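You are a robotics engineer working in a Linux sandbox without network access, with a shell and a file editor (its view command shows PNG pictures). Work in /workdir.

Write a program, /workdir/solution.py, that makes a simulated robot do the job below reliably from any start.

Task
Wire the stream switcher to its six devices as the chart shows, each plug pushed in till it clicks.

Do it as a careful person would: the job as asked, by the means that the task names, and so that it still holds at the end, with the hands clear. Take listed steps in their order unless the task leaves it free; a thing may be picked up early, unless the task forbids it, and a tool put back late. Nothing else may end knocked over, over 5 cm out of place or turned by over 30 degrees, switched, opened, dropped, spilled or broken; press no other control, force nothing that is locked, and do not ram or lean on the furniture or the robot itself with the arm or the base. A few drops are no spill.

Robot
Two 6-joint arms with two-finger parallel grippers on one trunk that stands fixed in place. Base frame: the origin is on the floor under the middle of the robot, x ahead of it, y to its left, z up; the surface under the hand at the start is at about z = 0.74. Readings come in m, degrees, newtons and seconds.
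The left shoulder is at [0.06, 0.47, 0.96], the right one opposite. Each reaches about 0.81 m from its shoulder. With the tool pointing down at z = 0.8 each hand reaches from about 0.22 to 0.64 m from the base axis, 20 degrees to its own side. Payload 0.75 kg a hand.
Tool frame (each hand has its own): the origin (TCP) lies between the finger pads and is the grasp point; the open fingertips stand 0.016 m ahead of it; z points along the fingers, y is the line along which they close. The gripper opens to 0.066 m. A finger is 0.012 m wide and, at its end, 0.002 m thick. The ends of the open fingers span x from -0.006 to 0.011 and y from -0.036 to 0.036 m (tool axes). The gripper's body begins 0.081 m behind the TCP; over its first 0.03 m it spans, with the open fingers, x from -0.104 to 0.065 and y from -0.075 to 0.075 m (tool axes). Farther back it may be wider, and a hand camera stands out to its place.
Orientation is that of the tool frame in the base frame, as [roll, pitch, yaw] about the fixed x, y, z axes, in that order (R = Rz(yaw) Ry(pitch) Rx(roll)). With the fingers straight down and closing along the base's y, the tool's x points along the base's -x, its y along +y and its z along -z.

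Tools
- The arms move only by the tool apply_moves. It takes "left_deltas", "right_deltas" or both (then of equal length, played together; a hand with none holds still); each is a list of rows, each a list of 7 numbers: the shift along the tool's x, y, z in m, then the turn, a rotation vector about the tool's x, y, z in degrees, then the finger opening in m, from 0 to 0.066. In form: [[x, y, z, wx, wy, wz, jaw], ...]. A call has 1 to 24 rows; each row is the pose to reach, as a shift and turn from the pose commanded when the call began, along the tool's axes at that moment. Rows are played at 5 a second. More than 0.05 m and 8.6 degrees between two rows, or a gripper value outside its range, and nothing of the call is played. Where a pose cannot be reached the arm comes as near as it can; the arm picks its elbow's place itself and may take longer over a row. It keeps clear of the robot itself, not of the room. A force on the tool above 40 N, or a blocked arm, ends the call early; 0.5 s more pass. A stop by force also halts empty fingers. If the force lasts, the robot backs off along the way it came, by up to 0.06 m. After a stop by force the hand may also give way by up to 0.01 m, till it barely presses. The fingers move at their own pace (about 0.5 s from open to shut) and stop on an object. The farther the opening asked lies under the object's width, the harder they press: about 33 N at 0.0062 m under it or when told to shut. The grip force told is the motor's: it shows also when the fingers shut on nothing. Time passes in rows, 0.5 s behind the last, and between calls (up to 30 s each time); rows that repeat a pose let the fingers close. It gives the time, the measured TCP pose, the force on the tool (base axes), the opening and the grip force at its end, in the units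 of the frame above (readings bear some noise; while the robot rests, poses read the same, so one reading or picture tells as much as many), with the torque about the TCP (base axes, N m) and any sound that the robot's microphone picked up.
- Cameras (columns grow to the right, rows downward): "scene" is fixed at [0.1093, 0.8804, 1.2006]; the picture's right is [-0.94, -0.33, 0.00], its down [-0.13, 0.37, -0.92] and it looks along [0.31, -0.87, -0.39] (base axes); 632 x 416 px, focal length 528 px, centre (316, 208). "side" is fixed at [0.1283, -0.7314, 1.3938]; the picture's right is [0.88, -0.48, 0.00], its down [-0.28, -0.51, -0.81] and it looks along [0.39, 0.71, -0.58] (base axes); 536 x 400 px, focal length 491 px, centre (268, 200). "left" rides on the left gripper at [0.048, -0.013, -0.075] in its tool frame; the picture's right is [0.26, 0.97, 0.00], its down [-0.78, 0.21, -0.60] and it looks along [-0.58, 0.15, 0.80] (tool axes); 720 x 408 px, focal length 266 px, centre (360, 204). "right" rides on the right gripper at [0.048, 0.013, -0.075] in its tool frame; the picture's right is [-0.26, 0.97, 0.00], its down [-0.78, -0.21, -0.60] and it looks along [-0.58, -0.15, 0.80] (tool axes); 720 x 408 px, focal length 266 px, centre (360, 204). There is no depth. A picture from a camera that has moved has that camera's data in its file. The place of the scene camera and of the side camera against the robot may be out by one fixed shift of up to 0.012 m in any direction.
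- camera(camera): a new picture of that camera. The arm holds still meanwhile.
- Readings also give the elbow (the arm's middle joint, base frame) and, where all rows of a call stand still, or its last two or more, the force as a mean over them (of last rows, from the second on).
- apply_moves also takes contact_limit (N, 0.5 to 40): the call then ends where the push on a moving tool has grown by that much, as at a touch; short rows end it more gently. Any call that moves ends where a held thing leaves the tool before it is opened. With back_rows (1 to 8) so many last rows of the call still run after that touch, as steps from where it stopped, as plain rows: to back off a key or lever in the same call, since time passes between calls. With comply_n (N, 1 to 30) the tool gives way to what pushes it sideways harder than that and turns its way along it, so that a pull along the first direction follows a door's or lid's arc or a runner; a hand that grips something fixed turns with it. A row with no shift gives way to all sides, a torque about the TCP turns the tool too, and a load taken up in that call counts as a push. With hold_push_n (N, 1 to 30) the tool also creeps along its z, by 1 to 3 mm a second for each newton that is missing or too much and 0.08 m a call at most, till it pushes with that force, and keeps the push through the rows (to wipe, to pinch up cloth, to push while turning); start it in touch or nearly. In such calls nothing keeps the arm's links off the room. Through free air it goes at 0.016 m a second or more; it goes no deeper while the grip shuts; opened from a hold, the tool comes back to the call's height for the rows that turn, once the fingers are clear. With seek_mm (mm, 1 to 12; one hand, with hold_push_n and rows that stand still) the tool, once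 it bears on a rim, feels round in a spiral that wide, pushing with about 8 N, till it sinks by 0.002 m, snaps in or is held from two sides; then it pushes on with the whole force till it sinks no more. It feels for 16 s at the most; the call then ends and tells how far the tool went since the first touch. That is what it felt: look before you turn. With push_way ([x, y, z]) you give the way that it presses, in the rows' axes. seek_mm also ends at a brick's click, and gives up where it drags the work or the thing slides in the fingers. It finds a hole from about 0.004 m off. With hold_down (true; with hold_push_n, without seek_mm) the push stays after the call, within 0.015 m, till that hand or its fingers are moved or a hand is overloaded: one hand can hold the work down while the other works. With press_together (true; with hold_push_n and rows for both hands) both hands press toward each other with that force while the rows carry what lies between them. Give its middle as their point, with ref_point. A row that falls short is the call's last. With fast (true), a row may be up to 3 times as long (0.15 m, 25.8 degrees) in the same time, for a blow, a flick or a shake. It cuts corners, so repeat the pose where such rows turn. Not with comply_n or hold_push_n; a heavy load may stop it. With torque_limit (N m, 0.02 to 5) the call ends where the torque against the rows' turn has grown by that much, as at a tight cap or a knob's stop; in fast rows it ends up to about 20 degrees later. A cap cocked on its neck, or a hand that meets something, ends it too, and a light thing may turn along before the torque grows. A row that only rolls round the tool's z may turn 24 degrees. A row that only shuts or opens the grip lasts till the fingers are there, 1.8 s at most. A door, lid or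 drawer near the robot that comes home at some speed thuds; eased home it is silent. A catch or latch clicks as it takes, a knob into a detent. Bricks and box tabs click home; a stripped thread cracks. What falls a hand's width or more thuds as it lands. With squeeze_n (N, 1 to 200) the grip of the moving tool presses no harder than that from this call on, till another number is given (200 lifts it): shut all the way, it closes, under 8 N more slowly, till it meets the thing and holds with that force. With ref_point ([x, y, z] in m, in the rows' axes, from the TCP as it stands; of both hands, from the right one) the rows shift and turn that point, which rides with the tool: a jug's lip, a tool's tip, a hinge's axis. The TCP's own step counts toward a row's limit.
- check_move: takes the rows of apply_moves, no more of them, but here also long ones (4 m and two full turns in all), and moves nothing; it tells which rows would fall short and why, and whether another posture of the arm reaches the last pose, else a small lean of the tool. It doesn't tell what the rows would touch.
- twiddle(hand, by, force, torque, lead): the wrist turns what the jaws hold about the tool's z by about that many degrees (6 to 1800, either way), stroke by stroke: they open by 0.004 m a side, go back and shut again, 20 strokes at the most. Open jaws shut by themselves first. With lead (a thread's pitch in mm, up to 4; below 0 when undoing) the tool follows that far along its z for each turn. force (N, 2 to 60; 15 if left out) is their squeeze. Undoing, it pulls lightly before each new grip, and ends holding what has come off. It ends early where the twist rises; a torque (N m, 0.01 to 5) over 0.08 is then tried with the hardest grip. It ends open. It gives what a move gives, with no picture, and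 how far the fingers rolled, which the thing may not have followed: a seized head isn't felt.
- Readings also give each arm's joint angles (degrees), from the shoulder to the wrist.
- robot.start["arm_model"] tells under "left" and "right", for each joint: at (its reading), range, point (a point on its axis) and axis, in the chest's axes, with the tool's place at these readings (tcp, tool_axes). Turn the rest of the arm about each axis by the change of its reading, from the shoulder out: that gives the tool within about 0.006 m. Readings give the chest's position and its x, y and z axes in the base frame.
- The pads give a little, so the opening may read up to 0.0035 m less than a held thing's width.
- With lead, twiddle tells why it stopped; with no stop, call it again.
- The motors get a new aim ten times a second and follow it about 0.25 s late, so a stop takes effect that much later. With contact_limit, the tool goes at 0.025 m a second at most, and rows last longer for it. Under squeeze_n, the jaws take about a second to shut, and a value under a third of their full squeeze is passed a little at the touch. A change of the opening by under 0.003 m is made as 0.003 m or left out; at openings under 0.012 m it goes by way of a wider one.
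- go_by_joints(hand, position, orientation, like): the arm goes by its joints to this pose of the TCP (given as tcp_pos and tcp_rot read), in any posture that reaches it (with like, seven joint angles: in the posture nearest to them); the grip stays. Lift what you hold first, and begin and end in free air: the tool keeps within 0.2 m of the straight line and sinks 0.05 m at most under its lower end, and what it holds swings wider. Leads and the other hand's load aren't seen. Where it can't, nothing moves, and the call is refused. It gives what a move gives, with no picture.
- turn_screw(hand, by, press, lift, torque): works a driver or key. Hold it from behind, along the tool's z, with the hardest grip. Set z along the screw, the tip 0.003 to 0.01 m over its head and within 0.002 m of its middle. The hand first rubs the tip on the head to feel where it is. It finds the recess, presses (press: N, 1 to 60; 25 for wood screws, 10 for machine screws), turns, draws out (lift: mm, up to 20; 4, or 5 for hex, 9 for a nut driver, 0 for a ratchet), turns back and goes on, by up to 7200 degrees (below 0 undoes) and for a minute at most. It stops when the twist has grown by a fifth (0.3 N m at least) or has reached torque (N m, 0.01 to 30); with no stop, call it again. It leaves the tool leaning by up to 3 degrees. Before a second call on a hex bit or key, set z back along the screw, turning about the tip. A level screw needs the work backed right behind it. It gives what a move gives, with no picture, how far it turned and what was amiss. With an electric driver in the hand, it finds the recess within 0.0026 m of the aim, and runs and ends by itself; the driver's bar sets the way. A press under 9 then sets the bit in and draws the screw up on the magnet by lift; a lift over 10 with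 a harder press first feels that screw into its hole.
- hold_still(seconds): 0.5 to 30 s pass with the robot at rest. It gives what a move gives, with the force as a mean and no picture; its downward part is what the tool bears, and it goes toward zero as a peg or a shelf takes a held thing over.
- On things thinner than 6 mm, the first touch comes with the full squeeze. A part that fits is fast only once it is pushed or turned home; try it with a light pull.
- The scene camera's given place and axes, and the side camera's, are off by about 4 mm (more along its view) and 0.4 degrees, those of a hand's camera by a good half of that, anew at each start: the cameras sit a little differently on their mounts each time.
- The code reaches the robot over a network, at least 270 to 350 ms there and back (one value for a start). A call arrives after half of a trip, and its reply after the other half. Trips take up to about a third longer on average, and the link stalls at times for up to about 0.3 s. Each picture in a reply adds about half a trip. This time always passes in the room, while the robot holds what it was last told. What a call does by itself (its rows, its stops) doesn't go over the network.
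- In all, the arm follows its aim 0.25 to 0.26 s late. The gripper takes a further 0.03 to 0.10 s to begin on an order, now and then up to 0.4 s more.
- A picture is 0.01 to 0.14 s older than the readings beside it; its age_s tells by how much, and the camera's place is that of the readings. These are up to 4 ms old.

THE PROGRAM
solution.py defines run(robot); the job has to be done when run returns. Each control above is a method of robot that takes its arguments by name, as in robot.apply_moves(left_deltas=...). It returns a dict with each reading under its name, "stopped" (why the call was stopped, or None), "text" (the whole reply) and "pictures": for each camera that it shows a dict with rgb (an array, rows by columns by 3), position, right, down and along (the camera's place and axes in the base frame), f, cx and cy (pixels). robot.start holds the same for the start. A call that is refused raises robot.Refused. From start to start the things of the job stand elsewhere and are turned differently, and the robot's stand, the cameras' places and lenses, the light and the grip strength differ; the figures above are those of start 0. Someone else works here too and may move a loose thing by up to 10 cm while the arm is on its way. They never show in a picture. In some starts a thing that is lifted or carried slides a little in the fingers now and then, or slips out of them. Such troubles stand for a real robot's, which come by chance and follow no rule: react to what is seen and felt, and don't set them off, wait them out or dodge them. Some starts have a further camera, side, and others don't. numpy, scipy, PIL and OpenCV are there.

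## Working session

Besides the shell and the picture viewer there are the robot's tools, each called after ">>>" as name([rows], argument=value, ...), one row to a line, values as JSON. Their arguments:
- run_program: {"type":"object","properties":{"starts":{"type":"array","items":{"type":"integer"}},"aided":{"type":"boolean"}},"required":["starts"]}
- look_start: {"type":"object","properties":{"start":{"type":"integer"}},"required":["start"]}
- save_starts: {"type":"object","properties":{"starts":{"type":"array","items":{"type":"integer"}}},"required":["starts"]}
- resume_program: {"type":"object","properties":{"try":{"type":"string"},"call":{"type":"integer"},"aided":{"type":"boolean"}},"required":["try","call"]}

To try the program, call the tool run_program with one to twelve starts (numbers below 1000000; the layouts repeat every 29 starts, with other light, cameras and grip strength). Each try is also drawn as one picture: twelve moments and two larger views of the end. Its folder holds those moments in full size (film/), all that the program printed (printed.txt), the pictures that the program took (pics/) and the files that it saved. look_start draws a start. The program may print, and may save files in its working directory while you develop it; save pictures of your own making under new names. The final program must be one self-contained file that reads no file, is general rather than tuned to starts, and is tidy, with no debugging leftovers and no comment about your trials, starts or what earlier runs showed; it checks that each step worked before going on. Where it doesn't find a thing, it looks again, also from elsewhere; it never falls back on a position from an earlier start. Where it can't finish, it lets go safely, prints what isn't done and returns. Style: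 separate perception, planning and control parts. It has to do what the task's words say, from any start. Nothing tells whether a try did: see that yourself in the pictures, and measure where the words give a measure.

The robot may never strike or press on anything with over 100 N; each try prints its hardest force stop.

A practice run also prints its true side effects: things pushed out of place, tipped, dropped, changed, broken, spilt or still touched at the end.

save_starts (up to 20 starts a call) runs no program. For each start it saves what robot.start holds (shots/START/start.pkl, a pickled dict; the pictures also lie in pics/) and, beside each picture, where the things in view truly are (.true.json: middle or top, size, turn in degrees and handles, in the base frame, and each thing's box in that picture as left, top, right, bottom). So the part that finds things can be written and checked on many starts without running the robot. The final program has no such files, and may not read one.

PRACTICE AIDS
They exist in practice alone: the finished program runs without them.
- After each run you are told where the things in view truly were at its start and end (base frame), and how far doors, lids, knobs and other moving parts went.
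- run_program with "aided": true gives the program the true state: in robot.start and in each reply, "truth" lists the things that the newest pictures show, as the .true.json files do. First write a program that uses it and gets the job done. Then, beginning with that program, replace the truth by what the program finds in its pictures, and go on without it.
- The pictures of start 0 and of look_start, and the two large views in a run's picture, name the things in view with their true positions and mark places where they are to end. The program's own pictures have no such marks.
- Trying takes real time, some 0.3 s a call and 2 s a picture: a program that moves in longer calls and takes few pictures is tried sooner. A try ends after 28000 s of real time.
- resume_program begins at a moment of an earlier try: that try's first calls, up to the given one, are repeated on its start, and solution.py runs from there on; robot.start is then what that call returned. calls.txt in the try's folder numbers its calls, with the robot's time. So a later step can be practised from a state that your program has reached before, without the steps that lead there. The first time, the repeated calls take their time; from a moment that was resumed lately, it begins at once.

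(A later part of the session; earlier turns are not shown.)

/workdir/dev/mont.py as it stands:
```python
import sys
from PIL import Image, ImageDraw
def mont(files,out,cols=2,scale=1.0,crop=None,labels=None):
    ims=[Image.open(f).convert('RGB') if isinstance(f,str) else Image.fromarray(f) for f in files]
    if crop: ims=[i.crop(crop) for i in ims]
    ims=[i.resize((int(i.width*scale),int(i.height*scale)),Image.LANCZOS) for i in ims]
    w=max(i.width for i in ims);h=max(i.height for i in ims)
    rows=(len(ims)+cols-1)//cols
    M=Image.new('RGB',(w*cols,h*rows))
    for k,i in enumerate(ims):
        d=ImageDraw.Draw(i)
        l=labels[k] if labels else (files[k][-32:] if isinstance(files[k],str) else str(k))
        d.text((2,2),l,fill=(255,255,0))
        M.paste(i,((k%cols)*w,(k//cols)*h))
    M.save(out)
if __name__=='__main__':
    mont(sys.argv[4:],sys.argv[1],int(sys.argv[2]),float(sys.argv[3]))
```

View /workdir/view/a.png

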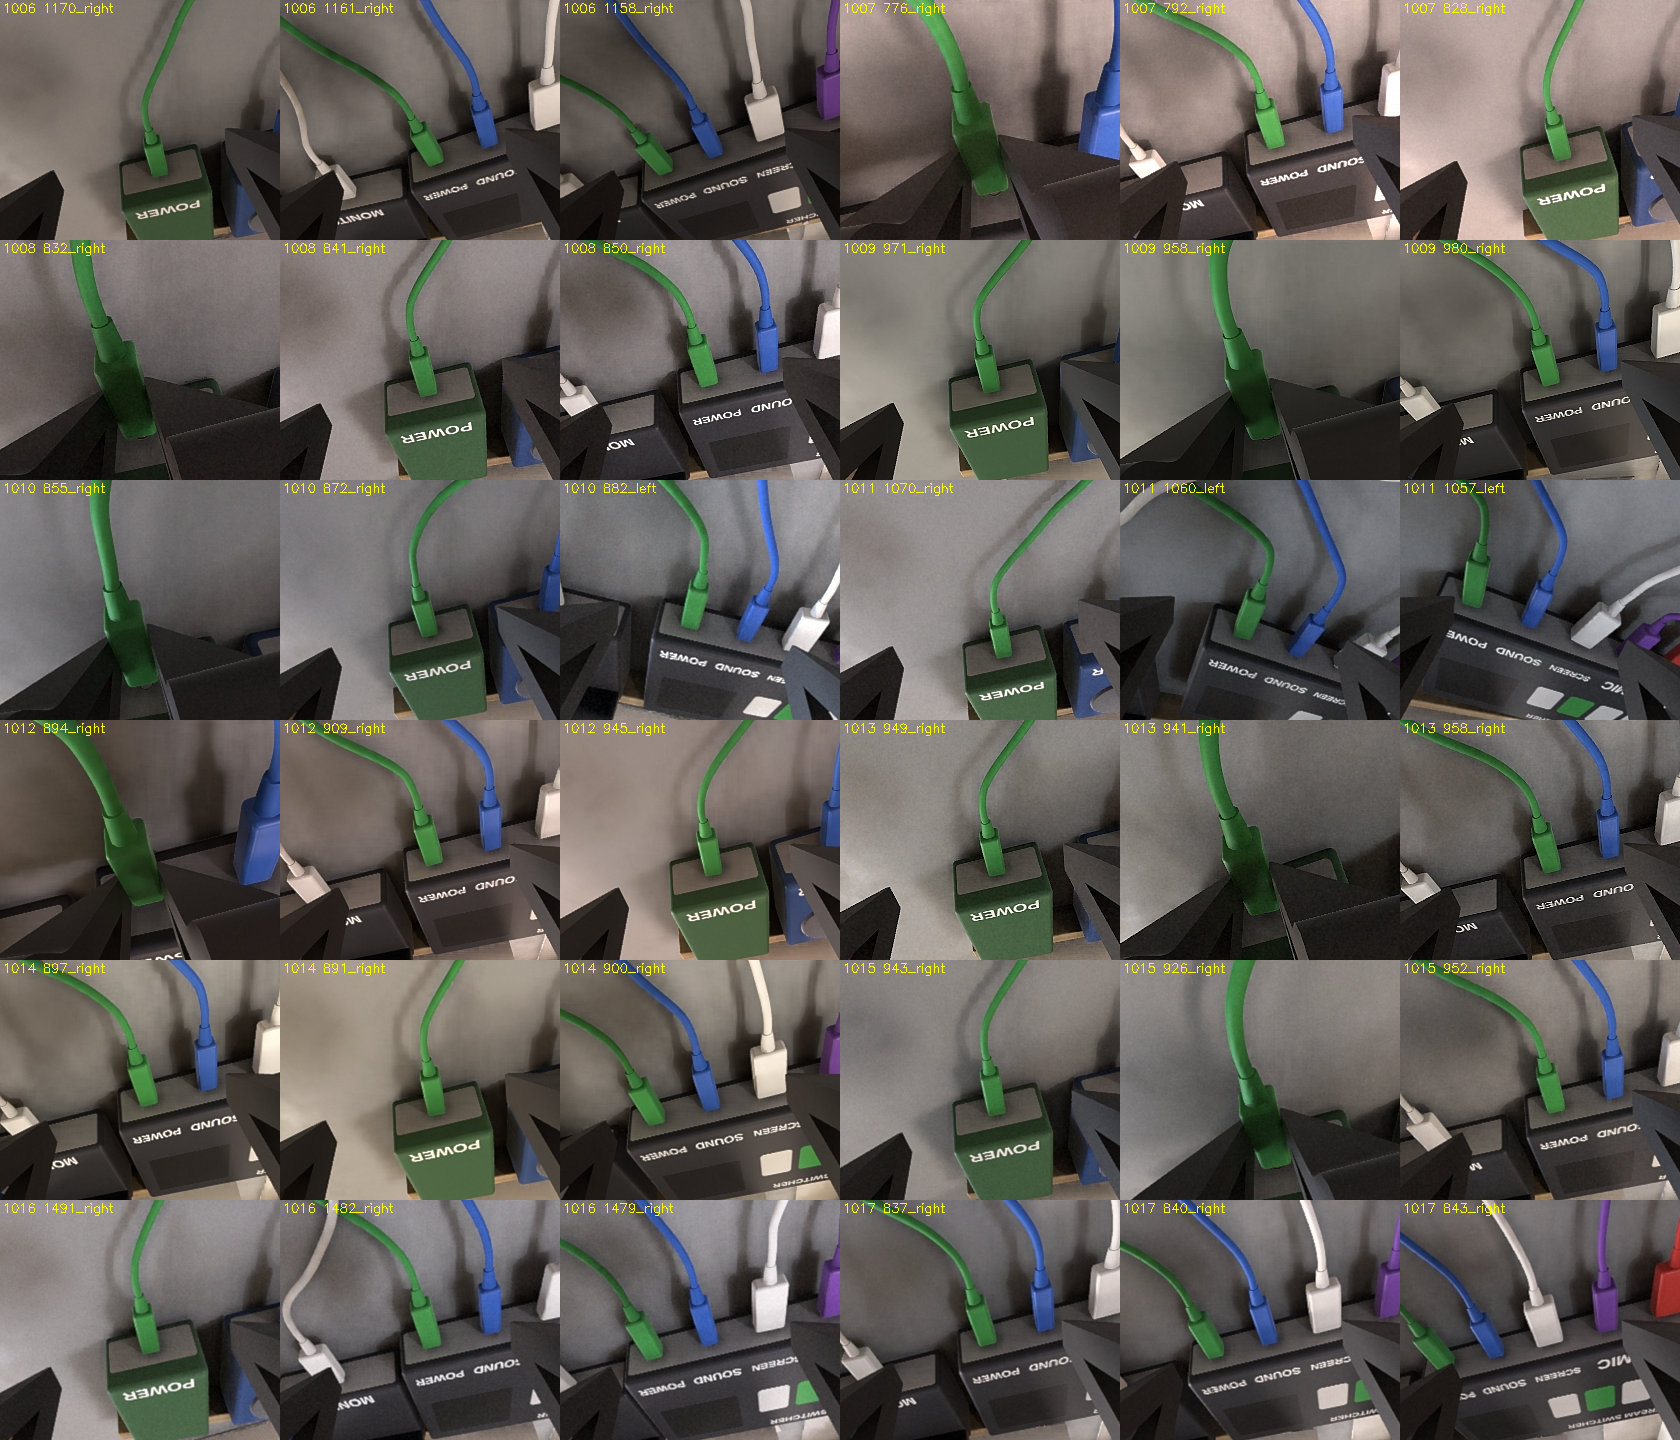

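```bash
cd /workdir && cat src/p7*.py src/p8*.py | head -c 29000
```

```text
# ---------------------------------------------------------------- control: one arm

OPEN = 0.066


class Setback(Exception):
    """A step did not work out; the job goes on from a new look."""


class Reversed(Setback):
    """A plug's cord is where its tip was thought to be."""


class Caught(Setback):
    """The hand or what it holds cannot move on freely."""


class Stopped(Caught):
    """The robot ended a move early."""


class Refusal(Stopped):
    """The robot would not begin a move."""


class Arm:
    """Moves one hand to true poses, making up for its readings' errors and its joints' friction."""

    # A joint sags by so much per metre of lever, and sticks till its aim leads it by so much more.
    SAG = np.array([0, 2.15, 2.15, 3, 3.3, 0]) * DEG
    FRICTION = np.array([0.26, 0.69, 0.5, 0.28, 0.18, 0.42]) * DEG
    STIFFNESS = np.array([72, 140, 220, 70, 45, 10])

    def __init__(self, rig, hand):
        self.rig, self.hand, self.survey = rig, hand, rig.survey
        self.chain = rig.survey.chains[hand]
        self.aim, self.jaw = self.read_pose, min(self.opening, OPEN)
        self.held = self.grasped = None

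    @property
    def joints(self):
        return self.chain.blend(np.radians(self.rig.reply[self.hand + "_joint angles"]), self.read_pose)

    @property
    def read_pose(self):
        return read_pose(self.rig.reply, self.hand)

    @property
    def opening(self):
        return self.rig.reply[self.hand + "_gripper_width"]

    @property
    def force(self):
        return np.array(self.rig.reply[self.hand + "_contact_force"])

    @property
    def pose(self):
        return self.survey.tool(self.hand, self.joints, self.read_pose)

    def joints_for(self, goal, near=None):
        return self.survey.joints_for(self.hand, goal, self.joints if near is None else near)[0]

    def sag(self, joints):
        return self.SAG * self.chain.jacobian(joints)[1][2]

    def relax(self):
        """Note that a stop has made the motors hold the arm where it is."""
        self.aim = self.chain.forward(self.joints + self.sag(self.joints))

    def play(self, aims):
        """Send poses to the motors, 24 at a time."""
        for first in range(0, len(aims), 24):
            steps = [untwist(inverse(self.aim) @ aim) for aim in aims[first:first + 24]]
            rows = [[*step[:3], *np.degrees(step[3:]), self.jaw] for step in steps]
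            reply = self.rig.call("apply_moves", **{self.hand + "_deltas": np.array(rows).tolist()})
            self.aim = aims[first:first + 24][-1]
            short = untwist(inverse(self.aim) @ self.read_pose)
            far_short = length(short[:3]) + 0.1 * length(short[3:]) > 0.03
            if reply["stopped"] or far_short and "out of reach" in reply["text"]:
                self.relax()
                raise Stopped(reply["stopped"] or "out of reach")

    def aim_for(self, target, lead):
        aim = np.clip(target + self.sag(target) + lead, self.chain.low + 0.2 * DEG, self.chain.high - 0.2 * DEG)
        return self.chain.forward(aim)

    def led(self, target, way, lead):
        """The aim that brings the joints to a target when they come to it by a given way."""
        lead = np.where(way > 0.04 * DEG, np.maximum(lead, self.FRICTION), lead)
        lead = np.where(way < -0.04 * DEG, np.minimum(lead, -self.FRICTION), lead)
        return self.aim_for(target, lead)

    def pressing(self, goal, way, force=np.zeros(3), point=np.zeros(3)):
        """The aim at which the tool, come to a goal along a way, presses with a force at a point of its own."""
        target = self.joints_for(goal)
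        turns = target - self.joints_for(frame(-0.01 * way) @ goal, target)
        jacobian = self.chain.jacobian(target)[1]
        torques = jacobian.T @ np.r_[force, np.cross(goal[:3, :3] @ point, force)]
        return self.aim_for(target, self.FRICTION * np.tanh(turns / (0.15 * DEG)) + torques / self.STIFFNESS)

    def move(self, *goals, pace=0.03, jaw=None):
        """Go along straight lines through true poses."""
        self.jaw = self.jaw if jaw is None else jaw
        aims = [self.aim]
        for start, goal in zip([self.pose, *goals], goals):
            joints = self.joints_for(goal, self.chain.posture(goal))
            way = joints - self.joints_for(toward(goal, start, 0.01), joints)
            aims += between(aims[-1], self.led(joints, way, np.zeros(6)), pace)
        self.play(aims[1:])

    def settle(self, goal, along, tolerances, rounds=5):
        """Nudge the hand till its pinch is at its place for a goal, within tolerances along a frame's axes."""
        for done in range(rounds + 1):
            miss = (place(self.pose, PINCH) - place(goal, PINCH)) @ along[:3, :3]
            if abs(miss / tolerances).max() < 1 + 0.2 * done or done == rounds:
                return abs(miss / tolerances).max()
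            joints, target = self.joints, self.joints_for(goal)
            lead = self.chain.solve(self.aim, joints)[0] - joints - self.sag(target)
            lead = np.clip(lead, -2.5 * self.FRICTION, 2.5 * self.FRICTION)
            self.play(between(self.aim, self.led(target, target - joints, lead), 0.012))

    def grip(self, jaw):
        self.jaw = jaw
        self.play([self.aim])

    def anchor(self, goal):
        """Go to a true pose in free air by an absolute order, after which the aim is known for sure."""
        target = self.joints_for(goal, self.chain.posture(goal))
        aim, like = self.chain.forward(target), np.zeros(7)
        like[self.chain.moving] = np.degrees(target)
        angles = Rotation.from_matrix(aim[:3, :3]).as_euler("xyz", degrees=True)
        try:
            reply = self.rig.call("go_by_joints", hand=self.hand, position=aim[:3, 3].tolist(),
                                  orientation=angles.tolist(), like=like.tolist())
        except Refusal:
            self.move(goal)
            return
        self.aim = aim
        if reply["stopped"]:
            self.relax()

    def rest(self):
        """Wait, and listen, till the arm has stopped swinging or creeping."""
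        for _ in range(4):
            before = self.read_pose
            self.rig.call("hold_still", seconds=0.5)
            if length((self.read_pose - before)[:3, 3]) < 0.3 * MM:
                return

    def still_picture(self):
        for _ in range(3):
            picture = self.rig.call("camera", camera=self.hand)["pictures"][self.hand]
            sight = Sight(self.hand, picture, self.joints, self.opening)
            if length((sight.read_pose - self.read_pose @ self.survey.mounts[self.hand])[:3, 3]) < 1.8 * MM:
                break
            self.rest()
        return sight

    def look(self, box=None, moves=((0, 0, 0),)):
        """Take a picture and learn from it about all boxes, or about one that may have made one of some moves."""
        sight, survey = self.still_picture(), self.survey
        survey.begin(sight)
        fingers = sight.hidden
        if self.held:
            self.held, slid = fit_held(sight, survey.mount(self.hand), self.grasped)
            self.grasped = self.held if slid else self.grasped
            pose = inverse(survey.mount(self.hand)) @ self.held.pose
            sight.hidden = fingers | sight.cover(plug_pieces(self.held.colour), pose, 4)
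        sight.hidden = sight.hidden | sight.other_leads(None) | survey.filled_mask(sight)
        if box:
            travel = np.abs(moves).max()
            spread = 0.8 * MM + travel / 6, 0.5 * MM + travel / 6, 0.4 * DEG + 5 * travel
            share = survey.follow(sight, box, moves, spread)
            sight.fits = {box: share if share > 0.85 else survey.refind(sight, box, max(0.88, share + 0.1)) or share}
        else:
            sight.fits = survey.update(sight) if self.hand in survey.locked else {}
        sight.hidden = fingers
        return sight


class Rig:
    """The robot, its newest readings, what it has heard and what is known of the room."""

    def __init__(self, robot):
        self.robot, self.reply = robot, robot.start
        start = robot.start
        mounts = {hand: inverse(read_pose(start, hand)) @ Sight(hand, start["pictures"][hand], None, 0).read_pose
                  for hand in HANDS}
        self.survey = Survey({hand: Chain(start, hand) for hand in HANDS}, mounts)
        self.arms = {hand: Arm(self, hand) for hand in HANDS}
        self.heard = Counter()

    def call(self, control, **arguments):
        try:
            reply = getattr(self.robot, control)(**arguments)
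        except self.robot.Refused as refusal:
            raise Refusal(str(refusal)) from refusal
        if "left_tcp_pos" in reply:
            self.reply = reply
        sounds = str(reply.get("heard"))
        self.heard.update(click="snap" in sounds or "click" in sounds, pop="pop" in sounds)
        return reply


def read_pose(reply, hand):
    turn = Rotation.from_euler("xyz", reply[hand + "_tcp_rot"], degrees=True)
    return frame(reply[hand + "_tcp_pos"], turn.as_rotvec())


# ---------------------------------------------------------------- control: handling a plug

def sight_plug(arm, plug):
    """A closer look at a plug that lies before the fingers."""
    sight = arm.look()
    seen = fit_resting(sight, arm.survey.camera(sight), plug)
    if seen.share < 0.5 or seen.seen < 0.3 or plug.pose[:3, 0] @ seen.pose[:3, 0] < np.cos(28 * DEG):
        raise Setback("the plug is not where it was seen")
    if not plug.engaged and is_reversed(arm.survey, sight, seen):
        raise Reversed("the plug lies the other way round")
    if not plug.engaged and seen.share > 0.85 and middle_of(seen)[2] > SOCKET_HEIGHT - 2.5 * MM:
        raise Setback("the plug sticks in a socket")
    return seen


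def sight_cord(arm, here, grip):
    """A closer look at a cord that lies before the fingers; the best place to pinch it."""
    plan = Plan(arm.survey, arm.look(), Plan.FLAT)
    others = np.max([plan.likeness(colour) for colour in CHART if colour != here.colour], 0)
    places = cords_near(plan, here)
    places += [lying(here.colour, *seen.pose[:2, 3], heading_of(here.pose)) for seen in places]
    costs = [finger_room(others, others, seen, 0, CORD_WIDTH * MM)[0] + pick_cost(arm.survey, seen, grip) + 0.3 * rank
             for rank, seen in enumerate(places)]
    if not np.isfinite(costs).any():
        raise Setback("the cord is not where it was seen")
    return places[np.argmin(costs)]


def holds(arm, colour):
    return -3.5 * MM < arm.opening - body_width(colour) < 1.5 * MM


def check_grip(arm, colour):
    if not holds(arm, colour):
        raise Setback("the fingers do not hold the plug by its sides")


def close_in(arm, pose, hold, gap):
    """Bring the fingers round what lies at a pose, and shut them."""
    across = np.clip(gap - MM, MM, 2 * MM)
    arm.settle(hover_pose(pose @ hold, 0.016), pose, [4 * MM, across, 5 * MM])
    if arm.settle(pose @ hold, pose, [2.5 * MM, across, 1.2 * MM]) > 3:
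        raise Setback("something is in the fingers' way")
    arm.grip(0.0)


def grasp(arm, step):
    """Take hold of a plug's body, looking twice on the way, and find how it sits in the fingers."""
    plug, width, hold = step.plug, body_width(step.plug.colour), grip_pose(step.plug.colour, step.grip)
    taken_at = partial(taking_pose, arm.survey, step.grip)
    arm.move(raised(hover_pose(taken_at(plug) @ hold, 0.045), 0.015), jaw=width + 2 * max(step.gap, 7 * MM))
    plug = sight_plug(arm, plug)
    arm.move(hover_pose(taken_at(plug) @ hold, 0.02), pace=0.015, jaw=width + 2 * step.gap)
    plug = sight_plug(arm, plug)
    close_in(arm, taken_at(plug), hold, step.gap)
    check_grip(arm, plug.colour)
    sight = arm.look()
    held = fit_grasped(sight, arm.survey.mount(arm.hand), arm.survey.tool_in(sight), plug)
    if held.share < 0.5:
        raise Setback("the plug cannot be made out in the fingers")
    arm.held = arm.grasped = held


def drag(arm, step):
    """Pinch a cord, looking twice on the way, and draw it over the table."""
    here, hold = step.plug, raised(grip_pose(step.plug.colour, step.grip), -MM)
    for rise in (0.03, 0.01):
        arm.move(raised(hover_pose(here.pose @ hold, 0.028), rise), jaw=CORD_WIDTH * MM + 2 * max(step.gap, 4 * MM))
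        here = sight_cord(arm, here, step.grip)
    close_in(arm, here.pose, hold, step.gap)
    if not 0.5 * MM < arm.opening < 9 * MM:
        raise Setback("the fingers do not hold the cord")
    arm.move(*[raised(end.pose @ hold, 5 * MM) for end in (here, step.spot)], pace=0.012)


def lift(arm, pull):
    """Draw the held plug back from under the cords, raise it a little and see that none has come along."""
    low, back = raised(arm.pose, 3 * MM), -flattened(shifted(arm.held, arm.pose)).pose[:3, 0]
    for distance in (pull, 0.025, 0.025):
        drawn = within_reach(arm.survey, arm.hand, low, frame(distance * back) @ low, -2 * DEG)
        arm.move(low, drawn, raised(drawn, 0.022), pace=0.012)
        check_grip(arm, arm.held.colour)
        if not lies_over(arm.look(), arm.survey.mount(arm.hand), arm.held):
            return
        low = drawn
    raise Caught("another lead is caught between the fingers")


def carry(arm, goal):
    """Bring the held plug over a pose, at carrying height and well in front of the boxes."""
    start, held = arm.pose @ arm.held.pose, arm.held
    front = arm.survey.fronts(np.linspace(start[1, 3], goal[1, 3], 20)).min() - tip_length(held.colour) - 0.025
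    up, over = (level((min(pose[0, 3], front), pose[1, 3], CARRY_HEIGHT), heading_of(pose)) for pose in (start, goal))
    arm.move(*[pose @ inverse(held.pose) for pose in (up, over)], pace=0.02)
    check_grip(arm, held.colour)


def lower(arm, spot):
    goal = spot.pose @ inverse(arm.held.pose)
    arm.move(raised(goal, 0.012), pace=0.015)
    arm.settle(raised(goal, MM), spot.pose, [5 * MM, 5 * MM, 1.5 * MM], 2)


def lay_down(arm, spot):
    carry(arm, spot.pose)
    arm.look()
    lower(arm, spot)


def let_go(arm):
    """Open the fingers a little, draw them back along their length and rise clear of everything."""
    arm.held = None
    for _ in range(3):
        with suppress(Stopped):
            if arm.jaw == 0 or arm.opening < arm.jaw - 3 * MM:
                arm.grip(min(OPEN, max(arm.opening, 0.012) + 0.012))
            if arm.pose[2, 3] < TABLE + 0.13:
                arm.play(between(arm.aim, hover_pose(arm.aim, 0.04), 0.012))
                arm.jaw = OPEN
                back = np.clip(arm.pose[0, 3] - arm.survey.part("switcher")[0] + 0.1, 0, 0.04)
                arm.play(between(arm.aim, frame((-back, 0, TABLE + 0.15 - arm.pose[2, 3])) @ arm.aim, 0.03))
            return


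class Plugging:
    """Guides the held plug into a socket and pushes it home. Offsets are those of its tip in the socket's frame."""

    SIDEWAYS = np.array([0, 1, 1, 0.6, 0.6, 0.6])
    ALONG = np.eye(6)[0]
    # Sideways places and heights that are tried in turn; the tip's height is the less sure.
    TRIES = MM * np.array([(0, 0), (0, 0.5), (0, -1), (0, 1.5), (0.8, 0), (-0.8, 0), (0, -2), (0, 2.5)])
    RUB_FORCE, RUB_RADIUS, ROCK_ANGLE = 4, 2 * MM, 3 * DEG

    def __init__(self, arm, box):
        self.arm, self.box, self.colour = arm, box, arm.held.colour
        self.bias = np.zeros(6)
        self.unseen, self.deepest = np.zeros(2), 0
        self.clicks = arm.rig.heard["click"]

    @property
    def socket(self):
        return self.arm.survey.socket(self.box, self.colour)

    @property
    def offset(self):
        return untwist(inverse(self.socket) @ self.arm.pose @ tip_of(self.arm.held))

    @property
    def depth(self):
        """How far the tip is surely inside; the box may have gone along with its unseen travel."""
        return self.offset[0] - self.unseen[0]

    @property
    def clicked(self):
        return self.arm.rig.heard["click"] > self.clicks

    def tool_for(self, offset):
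        return self.socket @ twist(offset) @ inverse(tip_of(self.arm.held))

    def aim(self, offset, force=0.0, way=(1, 0, 0)):
        axes = self.socket[:3, :3]
        return self.arm.pressing(self.tool_for(offset + self.bias), axes @ way, force * axes[:, 0],
                                 self.arm.held.pose[:3, 3])

    def watch(self, drawn=0.0):
        """Look at the plug and at the box, which may have been pushed or drawn along; tells whether both were seen."""
        arm = self.arm
        if self.offset[0] > 2 * MM:
            arm.rest()  # a click during a picture would go unheard
        check_grip(arm, self.colour)
        arm.grasped = arm.grasped._replace(engaged=self.offset[0] > -MM)
        ahead, aside = self.unseen
        alongs = np.r_[np.linspace(0, ahead, 1 + int(ahead / (3 * MM) + 0.7)), -np.arange(3 * MM, drawn, 3 * MM)]
        moves = [np.r_[self.socket[:2, :2] @ move, 0]
                 for move in product(alongs, (0, aside) if abs(aside) > 2 * MM else (0,))]
        seen = arm.look(self.box, moves).fits[self.box] > 0
        if seen:
            self.unseen, self.deepest = np.zeros(2), max(self.deepest, self.offset[0])
        if arm.held.share < 0.45 and self.offset[0] < -2 * MM:
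            raise Setback("the plug has left its place in the fingers")
        return seen and arm.held.share > 0.3

    def stand_off(self):
        """Hold the plug back, up and aside, where the camera sees the socket well."""
        arm = self.arm
        for rise, aside in product((18, 32), (12, -12)):
            arm.move(self.tool_for(MM * np.array([-25, SIDE[arm.hand] * aside, rise, 0, 0, 0])), pace=0.02)
            if self.watch():
                break
        else:
            raise Setback("the socket cannot be made out")
        home = self.tool_for(tip_length(self.colour) * self.ALONG)
        if (reach_margin(arm.survey, arm.hand, home) < -2 * DEG
                or not is_clear(arm.survey, frame((-2 * MM, 0, 5 * MM)) @ home)):
            raise Setback("the plug cannot be pushed home with this grip")

    def line_up(self, wanted):
        """Come straight at the socket and stop just before it, till the tip is where it is wanted."""
        arm = self.arm
        for done, gain in enumerate((0.8, 0.6, 0.5, 0.4, 0.4, 0.4, 0.4)):
            back = self.aim(wanted - 12 * MM * self.ALONG, way=(-1, 0, 0))
            near = self.aim(wanted - 3.5 * MM * self.ALONG)
            arm.play(between(arm.aim, back, 0.008) + between(back, near, 0.004) + [near])
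            self.bias -= gain * (self.offset - wanted) * self.SIDEWAYS
            if done == 0:
                self.watch()
            miss = self.offset - wanted
            if length(miss[1:3]) < (0.9 + 0.2 * done) * MM and length(miss[3:]) < (1.2 + 0.2 * done) * DEG:
                return
        if length(miss[1:3]) > 3.5 * MM:
            raise Setback("something holds the plug off its socket")

    def press(self, aims):
        """Play some aims that push the plug; returns how far it went."""
        arm = self.arm
        before, reading = self.offset, length(arm.force)
        try:
            arm.play(aims + aims[-1:] * 2)
        finally:
            gone = (self.offset - before)[:2]
            self.unseen += max(gone[0], 0), gone[1]
        if reading > 25 and length(arm.force) < 0.3 * reading and not self.clicked:
            arm.relax()
            raise Stopped("the robot has let off the push")
        check_grip(arm, self.colour)
        return gone[0]

    def thrust(self, offset, force, pace=0.006):
        return self.press(between(self.arm.aim, self.aim(offset, force), pace))

    def rub(self, offset):
        """Rub the tip round on the plate with a light push, so that it can drop into the socket."""
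        aims = []
        for share in np.linspace(0, 1, 21):
            radius, angle = self.RUB_RADIUS * np.sin(np.pi * share) ** 0.7, 5 * np.pi * share
            outward, onward = (np.array([0, np.cos(turn), np.sin(turn)]) for turn in (angle, angle + np.pi / 2))
            aims.append(self.aim(offset + radius * np.r_[outward, 0, 0, 0], self.RUB_FORCE, onward + [0.2, 0, 0]))
        return self.press(aims + [self.aim(offset, self.RUB_FORCE)])

    def rock(self, offset, force):
        """Rock the plug round its tip under a push, which frees it where it has wedged."""
        shares = np.linspace(0, 1, 17)
        tilts = np.c_[np.cos(4 * np.pi * shares), np.sin(4 * np.pi * shares)] * np.sin(np.pi * shares)[:, None]
        return self.press([self.aim(offset + np.r_[0, 0, 0, 0, self.ROCK_ANGLE * tilt], force) for tilt in tilts])

    def enter(self, wanted):
        """Bring the tip to the socket with a gentle push; tells whether it went in."""
        force, ahead, rubs, steer = 0, 2 * MM, 2, np.zeros(2)
        for step in range(22):
            offset = np.r_[ahead, wanted[1:3] + steer, 0, 0, 0]
            if force == self.RUB_FORCE and rubs and self.depth < 1.5 * MM:
                gone, rubs = self.rub(offset), rubs - 1
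            else:
                gone = self.thrust(offset, force, 0.006 if step else 0.0015)
                force += 2 * (gone < 0.8 * MM)
            if not self.clicked and self.unseen[0] > (1 if force < 9 else 0.3) * MM:
                self.watch()
            if self.clicked or self.depth > 3 * MM:
                return True
            ahead = self.offset[0] + (2 if gone > MM and force < 5 else 1) * MM
            astray = (self.offset - wanted)[1:3]
            if self.depth < 1.5 * MM:
                steer = np.clip(steer - astray * max(0, 1 - 1.2 * MM / length(astray)), -3 * MM, 3 * MM)
                if length(astray) > 2.5 * MM and force > self.RUB_FORCE:
                    break
            if force > (18 if self.depth > 1.2 * MM else 11):
                break
        self.ease()
        return self.unseen[0] > 1.5 * MM and self.watch() and self.depth > 3 * MM

    def drive(self, most):
        """Push a plug whose tip is inside ever harder, till it clicks or will not go on; long tips wedge sooner."""
        force, strained, gone = 0, 0, 2 * MM
        wanted, wedging = np.clip(self.offset[1:3], -1.8 * MM, 1.8 * MM), 10 if tip_length(self.colour) > 0.02 else 18
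        for _ in range(60):
            if self.clicked or strained > 4 or force > most:
                break
            offset = np.r_[self.offset[0] + (2 if gone > MM and force < 5 else 1) * MM, wanted, 0, 0, 0]
            gone = (self.rock if gone < 0.8 * MM and force >= wedging else self.thrust)(offset, force)
            if not self.clicked and self.unseen[0] > 6 * MM:
                self.watch()
            if gone < 0.8 * MM and length(self.arm.force) > 33:
                strained += 1
            elif gone < 0.8 * MM:
                force += 2

    def push_home(self, most):
        """Drive the plug in, and begin afresh after a stop for as long as that brings it on."""
        for _ in range(3):
            before = self.offset[0]
            with suppress(Stopped):
                self.drive(most)
            self.ease()
            if self.clicked or not self.watch() or self.offset[0] < before + 2 * MM:
                return

    def ease(self):
        """Take the push off without drawing the plug back; a plug that has clicked tells where its box is."""
        arm, survey, before = self.arm, self.arm.survey, self.offset
        if length(arm.force) > 8:
            axis = self.socket[:3, 0]
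            with suppress(Stopped):
                arm.play(between(arm.aim, arm.pressing(arm.pose, axis * 0.01, axis), 0.02))
        self.unseen[0] += max(self.offset[0] - before[0], 0)
        if self.clicked:
            shift = self.offset[:2] - [tip_length(self.colour), 0]
            moved = survey.part(self.box) + [*self.socket[:2, :2] @ (shift * (abs(shift) > 2.5 * MM)), 0]
            survey.estimate = survey.loosened(self.box, (2 * MM, 1.5 * MM, 2 * DEG), moved)

    def learn_from_touch(self):
        """A tip that meets the plate early or late is farther from the camera or nearer to it than it seems."""
        arm, late = self.arm, self.depth - np.clip(self.depth, -0.5 * MM, 1.8 * MM)
        if -4 * MM < late < MM and self.unseen[0] < MM:
            view = middle_of(arm.held) - arm.survey.mount(arm.hand)[:3, 3]
            arm.held = arm.grasped = shifted(arm.grasped, frame(-late * view / length(view)))

    def withdraw(self):
        """Draw the tip back from the socket; tells whether it came out rather than taking the box along."""
        before = self.offset
        back = self.aim(before * [0, 1, 1, 0, 0, 0] - 12 * MM * self.ALONG, way=(-1, 0, 0))
        self.arm.play(between(self.arm.aim, back, 0.005))
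        self.watch((before - self.offset + 2 * MM)[0] * (before[0] > 2.5 * MM))
        return self.offset[0] < 0

    def run(self):
        """Returns once the plug is in its socket, clicked or not; a deep one is not pulled, lest the box come along."""
        carry(self.arm, self.socket @ frame((-tip_length(self.colour) - 0.025, 0, 0)))
        self.arm.look()
        clearly_seen = None
        for across in self.TRIES:
            if clearly_seen is None or self.unseen.any() or length(self.socket[:2, 3] - clearly_seen) > 2.5 * MM:
                self.stand_off()
                clearly_seen = self.socket[:2, 3]
            wanted = np.r_[0, across, 0, 0, 0]
            self.line_up(wanted)
            with suppress(Stopped):
                if self.enter(wanted):
                    self.push_home(36)
                else:
                    self.learn_from_touch()
            self.ease()
            deep = max(self.deepest, self.offset[0]) > 0.55 * tip_length(self.colour)
            if self.clicked or deep or not self.withdraw():
                return
        raise Setback("the plug does not go in")

    def finish(self, most):
        """Push on a plug that is in its socket already."""
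        self.watch()
        self.push_home(most)
```

```bash
cd /workdir && cat src/p4*.py; cat dev/mk.sh; cat dev/lib.py
```

```text
# ---------------------------------------------------------------- perception: arms and boxes

class Survey:
    """Running estimate of how each arm's readings err and of where the boxes stand.

    For each arm: an offset for every joint, the camera's misplacement on the hand, and a small
    rest that holds only near the present pose. For each box: x, y and heading.
    """

    ARM_SPREAD = np.r_[[1.2 * DEG] * 3, [3 * DEG] * 3, [2.5 * MM] * 3, [0.3 * DEG] * 3,
                       [0.6 * MM] * 3, [0.2 * DEG] * 3]
    UNKNOWN = np.array([0.1, 0.1, 6 * DEG])

    def __init__(self, chains, mounts):
        self.chains, self.mounts = chains, mounts
        self.index = {hand: np.arange(18) + 18 * k for k, hand in enumerate(HANDS)}
        self.index.update({box: np.arange(3) + 36 + 3 * k for k, box in enumerate(BOXES)})
        spread = np.r_[self.ARM_SPREAD, self.ARM_SPREAD, np.tile(self.UNKNOWN, len(BOXES)), 2 * MM]
        self.estimate = Estimate(np.zeros(len(spread)), np.diag(spread ** 2))
        self.known, self.locked, self.filled = [], set(), set()
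        self.last_joints = {}

    def part(self, name, state=None):
        return (self.estimate.value if state is None else state)[self.index[name]]

    def correction(self, hand, joints, state=None):
        """The frames before and behind a read tool pose that make it the true one."""
        state = self.estimate.value if state is None else state
        errors, chain = self.part(hand, state), self.chains[hand]
        before = chain.forward(joints + errors[:6]) @ inverse(chain.forward(joints))
        before[2, 3] += state[-1]
        return before, twist(errors[12:])

    def tool(self, hand, joints, read_pose, state=None):
        before, behind = self.correction(hand, joints, state)
        return before @ read_pose @ behind

    def joints_for(self, hand, goal, near):
        """The joint readings at which the tool truly is at a goal, and by how much they miss it."""
        errors = self.part(hand)
        goal = frame((0, 0, -self.estimate.value[-1])) @ goal @ inverse(twist(errors[12:]))
        joints, miss = self.chains[hand].solve(goal, near + errors[:6])
        return joints - errors[:6], miss

    def mount(self, hand, state=None):
        return twist(self.part(hand, state)[6:12]) @ self.mounts[hand]

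    def tool_in(self, sight, state=None):
        return self.tool(sight.hand, sight.joints, sight.read_pose @ inverse(self.mounts[sight.hand]), state)

    def camera(self, sight, state=None):
        return self.tool_in(sight, state) @ self.mount(sight.hand, state)

    def box(self, box, state=None):
        x, y, heading = self.part(box, state)
        return level((x, y, SOCKET_HEIGHT), heading)

    def socket(self, box, colour):
        return self.box(box) @ frame((0, socket_offsets(box)[colour] * MM, 0))

    def fronts(self, ys):
        """How far ahead the row of boxes begins, at some sideways places."""
        fronts = np.full(np.shape(ys), self.part("switcher")[0] + 0.03)
        for box in self.known:
            x, y, heading = self.part(box)
            beside = abs(ys - y) < PLATE_WIDTH[box] * MM / 2 + 0.012
            fronts = np.where(beside, np.minimum(fronts, x - (ys - y) * heading), fronts)
        return fronts

    def loosened(self, box, spread, pose=None):
        """The estimate with more doubt about a box, which may also be given a new pose."""
        value, doubt = self.estimate.value.copy(), self.estimate.spread.copy()
        doubt[self.index[box], self.index[box]] += np.square(spread)
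        if pose is not None:
            value[self.index[box]] = pose
        return Estimate(value, doubt)

    def filled_mask(self, sight):
        """Mask of the plugs that are in their sockets."""
        pieces = [place(self.socket(box, colour), piece) for box, colour in self.filled
                  for piece in plug_pieces(colour)[:2]]
        return sight.cover(pieces, inverse(self.camera(sight)), 4)

    def begin(self, sight):
        """Mask the fingers in a new picture and let the arm's local error fade with its travel."""
        travel = abs(sight.joints - self.last_joints.get(sight.hand, sight.joints)).max()
        self.last_joints[sight.hand] = sight.joints
        keep, local = np.exp(-0.15 - travel / (25 * DEG)), self.index[sight.hand][12:]
        value, spread = self.estimate
        value[local] *= keep
        spread[local] *= keep
        spread[:, local] *= keep
        spread[local, local] += (1 - keep ** 2) * self.ARM_SPREAD[12:] ** 2
        sight.hidden = sight.cover(finger_pieces(sight.jaw), inverse(self.mount(sight.hand)), 3)

    def fit_fingers(self, sight):
        """Find where the camera sits on its hand from the outline of the open, empty fingers; tells whether it did."""
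        pieces, free = finger_pieces(sight.jaw), self.index[sight.hand][6:12]

        def edges_of(poses, reach):
            hidden = sight.cover(pieces[2:], poses[0], 8)
            outlines = [sight.outline(piece, poses[0], 5) for piece in pieces[:2]]
            return [join([sight.edges(sight.grey, [part[outline[0][:, 2] > -0.015] for part in outline],
                                      hidden, reach, -1) for outline in outlines])]

        # A lit finger has edges within its outline too, so the fit begins at several places.
        best = 0.8, None
        for aside, reach in product((0, 3, -3, 5, -5), (16, 10)):
            start = self.estimate.value.copy()
            start[free[1]] += aside * MM
            estimate, [(good, expected)] = fit_edges(
                sight, self.estimate, lambda state: [inverse(self.mount(sight.hand, state))], edges_of,
                (reach, 10, 6, 3, 2), start, free)
            best = max(best, (good / max(expected, 1), estimate), key=lambda entry: entry[0])
        self.estimate = best[1] or self.estimate
        return best[1] is not None

    def spots(self, sight):
        """Possible sockets as rows of x, y, area and pixel."""
        spots, camera = sight.dark_spots(), self.camera(sight)
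        rays = sight.rays(spots[:, :2]) @ camera[:3, :3].T
        spots, rays = spots[rays[:, 2] < -0.15], rays[rays[:, 2] < -0.15]
        depth = (SOCKET_HEIGHT - camera[2, 3]) / rays[:, 2]
        area = spots[:, 2] * (depth / sight.focal) ** 2 / abs(rays[:, 0])
        return np.c_[camera[:2, 3] + depth[:, None] * rays[:, :2], area, spots[:, :2]]

    def fit_boxes(self, sight, boxes, prior, reaches, edges_of=None, start=None):
        def poses_of(state):
            world = inverse(self.camera(sight, state))
            return [world @ self.box(box, state) for box in boxes]

        def plate_edges(poses, reach):
            return [box_edges(sight, box, pose, reach) for box, pose in zip(boxes, poses)]

        free = np.r_[np.concatenate([self.index[name] for name in [sight.hand, *boxes]]), -1]
        return fit_edges(sight, prior, poses_of, edges_of or plate_edges, reaches, start, free)

    def lock(self, sight):
        """First fix of an arm, on the switcher's row of sockets."""
        spots = self.spots(sight)
        for pose, pairs in switcher_guesses(spots)[:4]:
            prior = self.estimate if self.known else self.loosened("switcher", np.zeros(3), pose)
            points = np.repeat([(0, socket_offsets("switcher")[colour] * MM, 0) for colour in pairs], 2, 0)
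            pixels = np.repeat(spots[list(pairs.values()), 3:], 2, 0)
            marks = Edges(points, pixels, np.tile(np.eye(2), (len(pairs), 1)), len(points))
            rough, _ = self.fit_boxes(sight, ["switcher"], prior, (200, 30, 8), lambda poses, reach: [marks])
            fine, [(good, expected)] = self.fit_boxes(sight, ["switcher"], prior, (6, 4, 2.5, 2), start=rough.value)
            if good > 70 and good > 0.75 * expected:
                self.estimate, self.known = fine, self.known or ["switcher"]
                self.locked.add(sight.hand)
                return True
        return False

    def tally(self, sight, box, state=None):
        """Edge points found and expected on a box's sockets, on its plate's long edges and on its two ends."""
        pose = inverse(self.camera(sight, state)) @ self.box(box, state)
        (plate, sign), *sockets = box_outlines(sight, box, pose)
        ends = np.trunc(1.001 * plate[0][:, 1] / (PLATE_WIDTH[box] * MM / 2))
        found = [join([sight.edges(sight.grey, outline, sight.hidden, 2, -1) for outline, _ in sockets])]
        found += [sight.edges(sight.grey, [part[ends == end] for part in plate], sight.hidden, 2, sign)
                  for end in (0, 1, -1)]
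        return np.array([(sight.agreement(edges, pose), edges.expected) for edges in found]).T

    def share(self, sight, box, state=None):
        """How well a box fits a picture, from 0 to 1; its many long edges do not outweigh the rest."""
        good, expected = self.tally(sight, box, state)
        weights = np.minimum(expected, (20, 25, 7, 7))
        return weights @ (good / np.maximum(expected, 1)) / max(weights.sum(), 7)

    def update(self, sight):
        """Refine everything from the known boxes in a picture; returns how well each one fits."""
        counts = {box: self.tally(sight, box)[1].sum() for box in self.known}
        boxes = [box for box in self.known if counts[box] >= 8]
        shares = {}
        while boxes:
            estimate, _ = self.fit_boxes(sight, boxes, self.estimate, (6, 3, 2))
            shares.update({box: self.share(sight, box, estimate.value) for box in boxes})
            worst = min(boxes, key=shares.get)
            if shares[worst] > 0.8:
                self.estimate = estimate
                break
            boxes.remove(worst)
        for box in shares:
            if shares[box] < 0.88 and counts[box] >= 20:
                shares[box] = self.refind(sight, box, max(0.9, shares[box] + 0.1)) or shares[box]
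        return shares

    def follow(self, sight, box, moves, spread, least=0.55):
        """Find a box that may have made one of some moves (x, y, heading); returns how well it fits, or 0."""
        best = least, None
        for move in moves:
            prior = self.loosened(box, spread, self.part(box) + move)
            estimate, [(good, _)] = self.fit_boxes(sight, [box], prior, (7, 4, 2.5, 2))
            share = self.share(sight, box, estimate.value) * (good >= 7)
            if share > best[0] + 0.05 * (best[1] is not None):
                best = share, estimate
            if share > 0.95:
                break
        if best[1] is None:
            return 0
        self.estimate = best[1]
        return best[0]

    def refind(self, sight, box, least):
        """Look for a box round its last place, and wherever a dark spot could be one of its sockets."""
        moves = [(x * MM, y * MM, 0) for x, y in product((0, 9, -9, 18), (0, 5, -5, 11, -11))]
        others = [self.socket(other, colour)[:2, 3] for other, colour in SOCKETS if other in set(self.known) - {box}]
        for colour, (x, y, area, *_) in product(socket_offsets(box), self.spots(sight)):
            if is_socket_sized(area, colour) and all(length(other - (x, y)) > 0.012 for other in others):
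                moves += self.moves_to(box, colour, x, y, (self.part(box)[2], *np.radians([0, 10, -10, 20, -20])))
        return self.follow(sight, box, moves, (3 * MM, 3 * MM, 4 * DEG), least)

    def moves_to(self, box, colour, x, y, headings):
        """The moves by which a box could have brought one of its sockets to a place."""
        middle = (0, -socket_offsets(box)[colour] * MM, 0)
        moves = [np.r_[place(level((x, y, 0), heading), middle)[:2], heading] - self.part(box) for heading in headings]
        return [move for move in moves if length(move[:2]) < 0.115 and (box != "switcher" or abs(move[1]) < 0.035)]

    def discover(self, sight, boxes):
        """Look for devices by their socket, plate and casing, anywhere along the switcher's row."""
        spots = self.spots(sight)
        for box in boxes:
            colour, = socket_offsets(box)
            row = self.part("switcher")
            taken = [(self.box(other)[1, 3], PLATE_WIDTH[other] * MM / 2) for other in self.known]
            best = 0.8, None
            for x, y, area, *_ in spots:
                if abs(x - row[0]) > 0.13 or not is_socket_sized(area, colour):
                    continue
                if any(abs(y - middle) < half for middle, half in taken):
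                    continue
                estimate, _ = self.fit_boxes(sight, [box], self.loosened(box, self.UNKNOWN, (x, y, 0)), (5, 3, 2))
                good, expected = self.tally(sight, box, estimate.value)[:, :2 if box == "router" else 4]
                if has_casing(sight, box, inverse(self.camera(sight, estimate.value)) @ self.box(box, estimate.value)):
                    best = max(best, ((good / np.maximum(expected, 3)).min(), estimate), key=lambda entry: entry[0])
            if best[1] is not None:
                self.estimate = best[1]
                self.known.append(box)


def is_socket_sized(area, colour):
    return abs(np.log(area / socket_area(colour))) < 0.6


def box_outlines(sight, box, pose):
    """Outlines of a box's plate and sockets, each with the sign of its edge."""
    if box == "router":
        rim = sight.outline(section((PLATE_WIDTH[box], ROUTER_FRONT)), pose, 5)
        top = (rim[0][:, 2] > 0) & (abs(rim[0][:, 1]) < 0.45 * PLATE_WIDTH[box] * MM)
        outlines = [([part[top] for part in rim], -1)]
    else:
        outlines = [(sight.outline(section((PLATE_WIDTH[box], PLATE_HEIGHT)), pose, 4), 1)]
    for colour, offset in socket_offsets(box).items():
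        outlines.append((sight.outline(section(CHART[colour].socket, -0.3, offset), pose, 2.5), -1))
    return outlines


def has_casing(sight, box, pose):
    """Whether the casing over a plate is seen to have a device's colour."""
    top = MM * np.array(list(product((3, 6, 9), range(-25, 26, 2), [PLATE_HEIGHT / 2 + 3])))
    pixels = sight.project(place(pose, top))
    pixels = pixels[sight.shows(pixels, sight.hidden)]
    return len(pixels) > 25 and all((sample(sight.likeness(colour), pixels[None]).mean() > 0.03) == (owner == box)
                                    for owner, colour in CASINGS.items())


def box_edges(sight, box, pose, reach):
    return join([sight.edges(sight.grey, outline, sight.hidden, reach, sign)
                 for outline, sign in box_outlines(sight, box, pose)])


def switcher_guesses(spots):
    """Ways in which dark spots could be the switcher's sockets, best first: (pose, spot of each lead)."""
    colours = sorted(CHART, key=lambda colour: CHART[colour].port)
    areas = np.array([socket_area(colour) for colour in colours])
    pitch, guesses = PORT_PITCH * MM, {}
    for first, second, gap in product(spots, spots, range(2, 6)):
        step = (second[:2] - first[:2]) / gap
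        if not (0.7 * pitch < -step[1] < 1.5 * pitch and abs(step[0]) < 0.3 * abs(step[1])):
            continue
        for port in range(6 - gap):
            places = first[:2] + np.outer(np.arange(6) - port, step)
            sizes = np.log(spots[:, 2] / (areas[:, None] * (step @ step) / pitch ** 2))
            match = np.exp(-0.5 * ((length(places[:, None] - spots[:, :2]) / 0.005) ** 2 + (sizes / 0.6) ** 2))
            pairs = {colour: row.argmax() for colour, row in zip(colours, match) if row.max() > 0.2}
            if len(pairs) >= 4:
                pose = np.r_[places.mean(0), np.arctan2(step[0], -step[1])]
                guesses[tuple(pairs.items())] = match.max(1).sum(), pose, pairs
    return [guess[1:] for guess in sorted(guesses.values(), key=lambda guess: -guess[0])]
#!/bin/bash
cd /workdir; cat src/p*.py $1 dev/hooks.py > solution.py; python3 -m py_compile solution.py
import glob, pickle, sys, time, json
sys.path.insert(0,'/workdir/dev')
_src=''.join(open(f).read() for f in sorted(glob.glob('/workdir/src/p*.py')))
open('/tmp/_lib.py','w').write(_src)
exec(compile(_src,'/tmp/_lib.py','exec'))
from util import start, runpics, gain
from mont import mont
np.set_printoptions(precision=4,suppress=True,linewidth=200)
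def new_survey(st):
    chains={h:Chain(st,h) for h in HANDS}
    mounts={h:inverse(read_pose(st,h))@Sight(h,st['pictures'][h],None,0).read_pose for h in HANDS}
    return Survey(chains,mounts)
def old_sights(run):
    return [Sight(p['hand'],p,np.radians(p['q'])[[0,1,3,4,5,6]],p['jaw']) for p in runpics(run) if p['hand'] in HANDS]
def canvas(s,k=2,g=1.3):
    return cv2.resize(gain(s.rgb,g),None,fx=k,fy=k,interpolation=cv2.INTER_CUBIC)
def dots(im,px,c,k=2):
    for p in px:
        if abs(p).max()<3000: cv2.circle(im,tuple(int(v) for v in np.round((p*k-0.5)*16)),10,c,-1,cv2.LINE_AA,4)
def draw_boxes(im,S,s,k=2):
    w=inverse(S.camera(s))
    for b in S.known:
        for o,sg in box_outlines(s,b,w@S.box(b)): dots(im,o[1],(0,255,0),k)
def surveyed(run):
    """survey on an old run; returns survey and sights with .cam"""
    st=start(int(run.split('start')[1])); S=new_survey(st); P=old_sights(run)
    if len(P)>40:
        order=[21,45,4,5,3,2,1,0]+list(range(6,12))+[28,29,27,26,25,24]+list(range(30,36))
    else: order=range(len(P))
    for h in HANDS:
        s=Sight(h,st['pictures'][h],np.radians(st[h+'_joint angles'])[[0,1,3,4,5,6]],st[h+'_gripper_width'])
        if len(P)<=40: S.begin(s); print('fingers',S.fit_fingers(s))
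    out=[]
    for rep in range(2):
      for i in order:
        s=P[i]; S.begin(s)
        if i in(21,45) and len(P)>40:
            if not rep: S.fit_fingers(s)
            S.begin(s); sh={}
        elif s.hand not in S.locked:
            if not S.lock(s): continue
            sh={}
        else: sh=S.update(s)
        if S.known: S.discover(s,[b for b in BOXES if b not in S.known])
        s.cam=S.camera(s); s.tool=S.tool_in(s); s.sh=sh; s.mount=S.mount(s.hand)
        if rep: out.append(s)
    return S,out
def load_sv(run):
    L=pickle.load(open(f'/tmp/sv_{run}.pkl','rb')); out=[]
    for d in L[:-1]:
        s=Sight(d['hand'],dict(rgb=d['rgb'],f=266.,cx=360.,cy=204.,right=[1,0,0],down=[0,1,0],along=[0,0,1],position=[0,0,0]),None,d['jaw']); s.cam=d['cam']; s.hidden=d['hidden']; s.sh=d['sh']; out.append(s)
    return out,L[-1]
def draw_plug(im,s,colour,pose,k=2,c=(0,255,255)):
    for pc in plug_pieces(colour): dots(im,s.outline(pc,pose,3)[1],c,k)
from util import loadpic
def log(run):
    L=pickle.load(open(f'/workdir/runs/{run}/log.pkl','rb'))
    F=sorted((f for f in glob.glob(f'/workdir/runs/{run}/pics/*.png') if not f.split('/')[-1].startswith('000_') and f.endswith(('left.png','right.png'))),key=lambda f:int(f.split('/')[-1].split('_')[0]))
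    for k,e in enumerate(e for e in L if e['kind']=='look'): e['file']=F[e.get('pic',k)]; assert e['hand'] in e['file']
    return L
def sight_of(run,e):
    s=Sight(e['hand'],loadpic(e['file']),e['joints'],e['jaw'])
    s.cam=e['cam']; s.mount=e['mount']; s.tool=e['tool']; s.sh=e['fits']; s.n=e['n']; s.boxes=e['boxes']
    s.hidden=s.cover(finger_pieces(s.jaw),inverse(s.mount),3); return s
def sights(run,dz=0):
    P=[sight_of(run,e) for e in log(run) if e["kind"]=="look"]
    for s in P: s.cam=raised(s.cam,dz)
    return P
def state_at(run,n):
    """survey as it was before the first look after call n"""
    L=[e for e in log(run) if e['kind']=='look']; S=new_survey(start(int(run.split('start')[1])%29))
    e=next(e for e in L if e['n']>=n); S.estimate=Estimate(*[x.copy() for x in e['before']]); S.known=list(e['known']); S.locked=set(HANDS)
    return S,e
import re
def table_at(run,n,L=None):
    """table from the scans between the step before call n and call n"""
    L=L or [e for e in log(run) if e['kind']=='look']; T=open(f'/workdir/runs/{run}/dbg.txt').read()
    last=max([0]+[int(m) for m in re.findall(r'== #(\d+)',T) if int(m)<n])
    es=[e for e in L if last<e['n']<=n and e.get('scan')]
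    S=new_survey(start(int(run.split('start')[1])%29)); e=next((x for x in L if x['n']>es[-1]['n']),es[-1])
    S.estimate=Estimate(*[x.copy() for x in e['before']]); S.known=list(e['known']); S.locked=set(HANDS); S.filled=set(es[-1]['filled'])
    S.camera=lambda s,state=None: s.cam; tb=Table(S); tb.sights=[]
    for e in es: s=sight_of(run,e); tb.update(s); tb.sights.append(s)
    return tb
def table_image(tb,y0,y1,x0=.22,x1=.58,res=.001):
    from plan import topdown
    out=None
    for s in tb.sights:
        im,to=topdown(s,y0,y1,x0,x1,res,TABLE+.008)
        xs=np.arange(x1,x0,-res); ys=np.arange(y1,y0,-res); P=np.dstack([*np.meshgrid(xs,ys,indexing='ij'),np.full((len(xs),len(ys)),TABLE+.008)])
        pts=place(inverse(s.cam),P); ok=s.shows(s.project(pts),s.hidden)&(pts[...,2]>.03)&(length(pts)<.42)
        out=im*ok[...,None] if out is None else np.where(ok[...,None],im,out)
    return np.ascontiguousarray(out.astype(np.uint8)),to
def draw_cord(im,to,tb,cord):
    for k in cord:
        q=to(k.place.pose[None,:3,3])[0]; cv2.circle(im,(int(q[0]),int(q[1])),2,(0,255,255) if is_visible(tb,k) else (255,0,255),-1)
```

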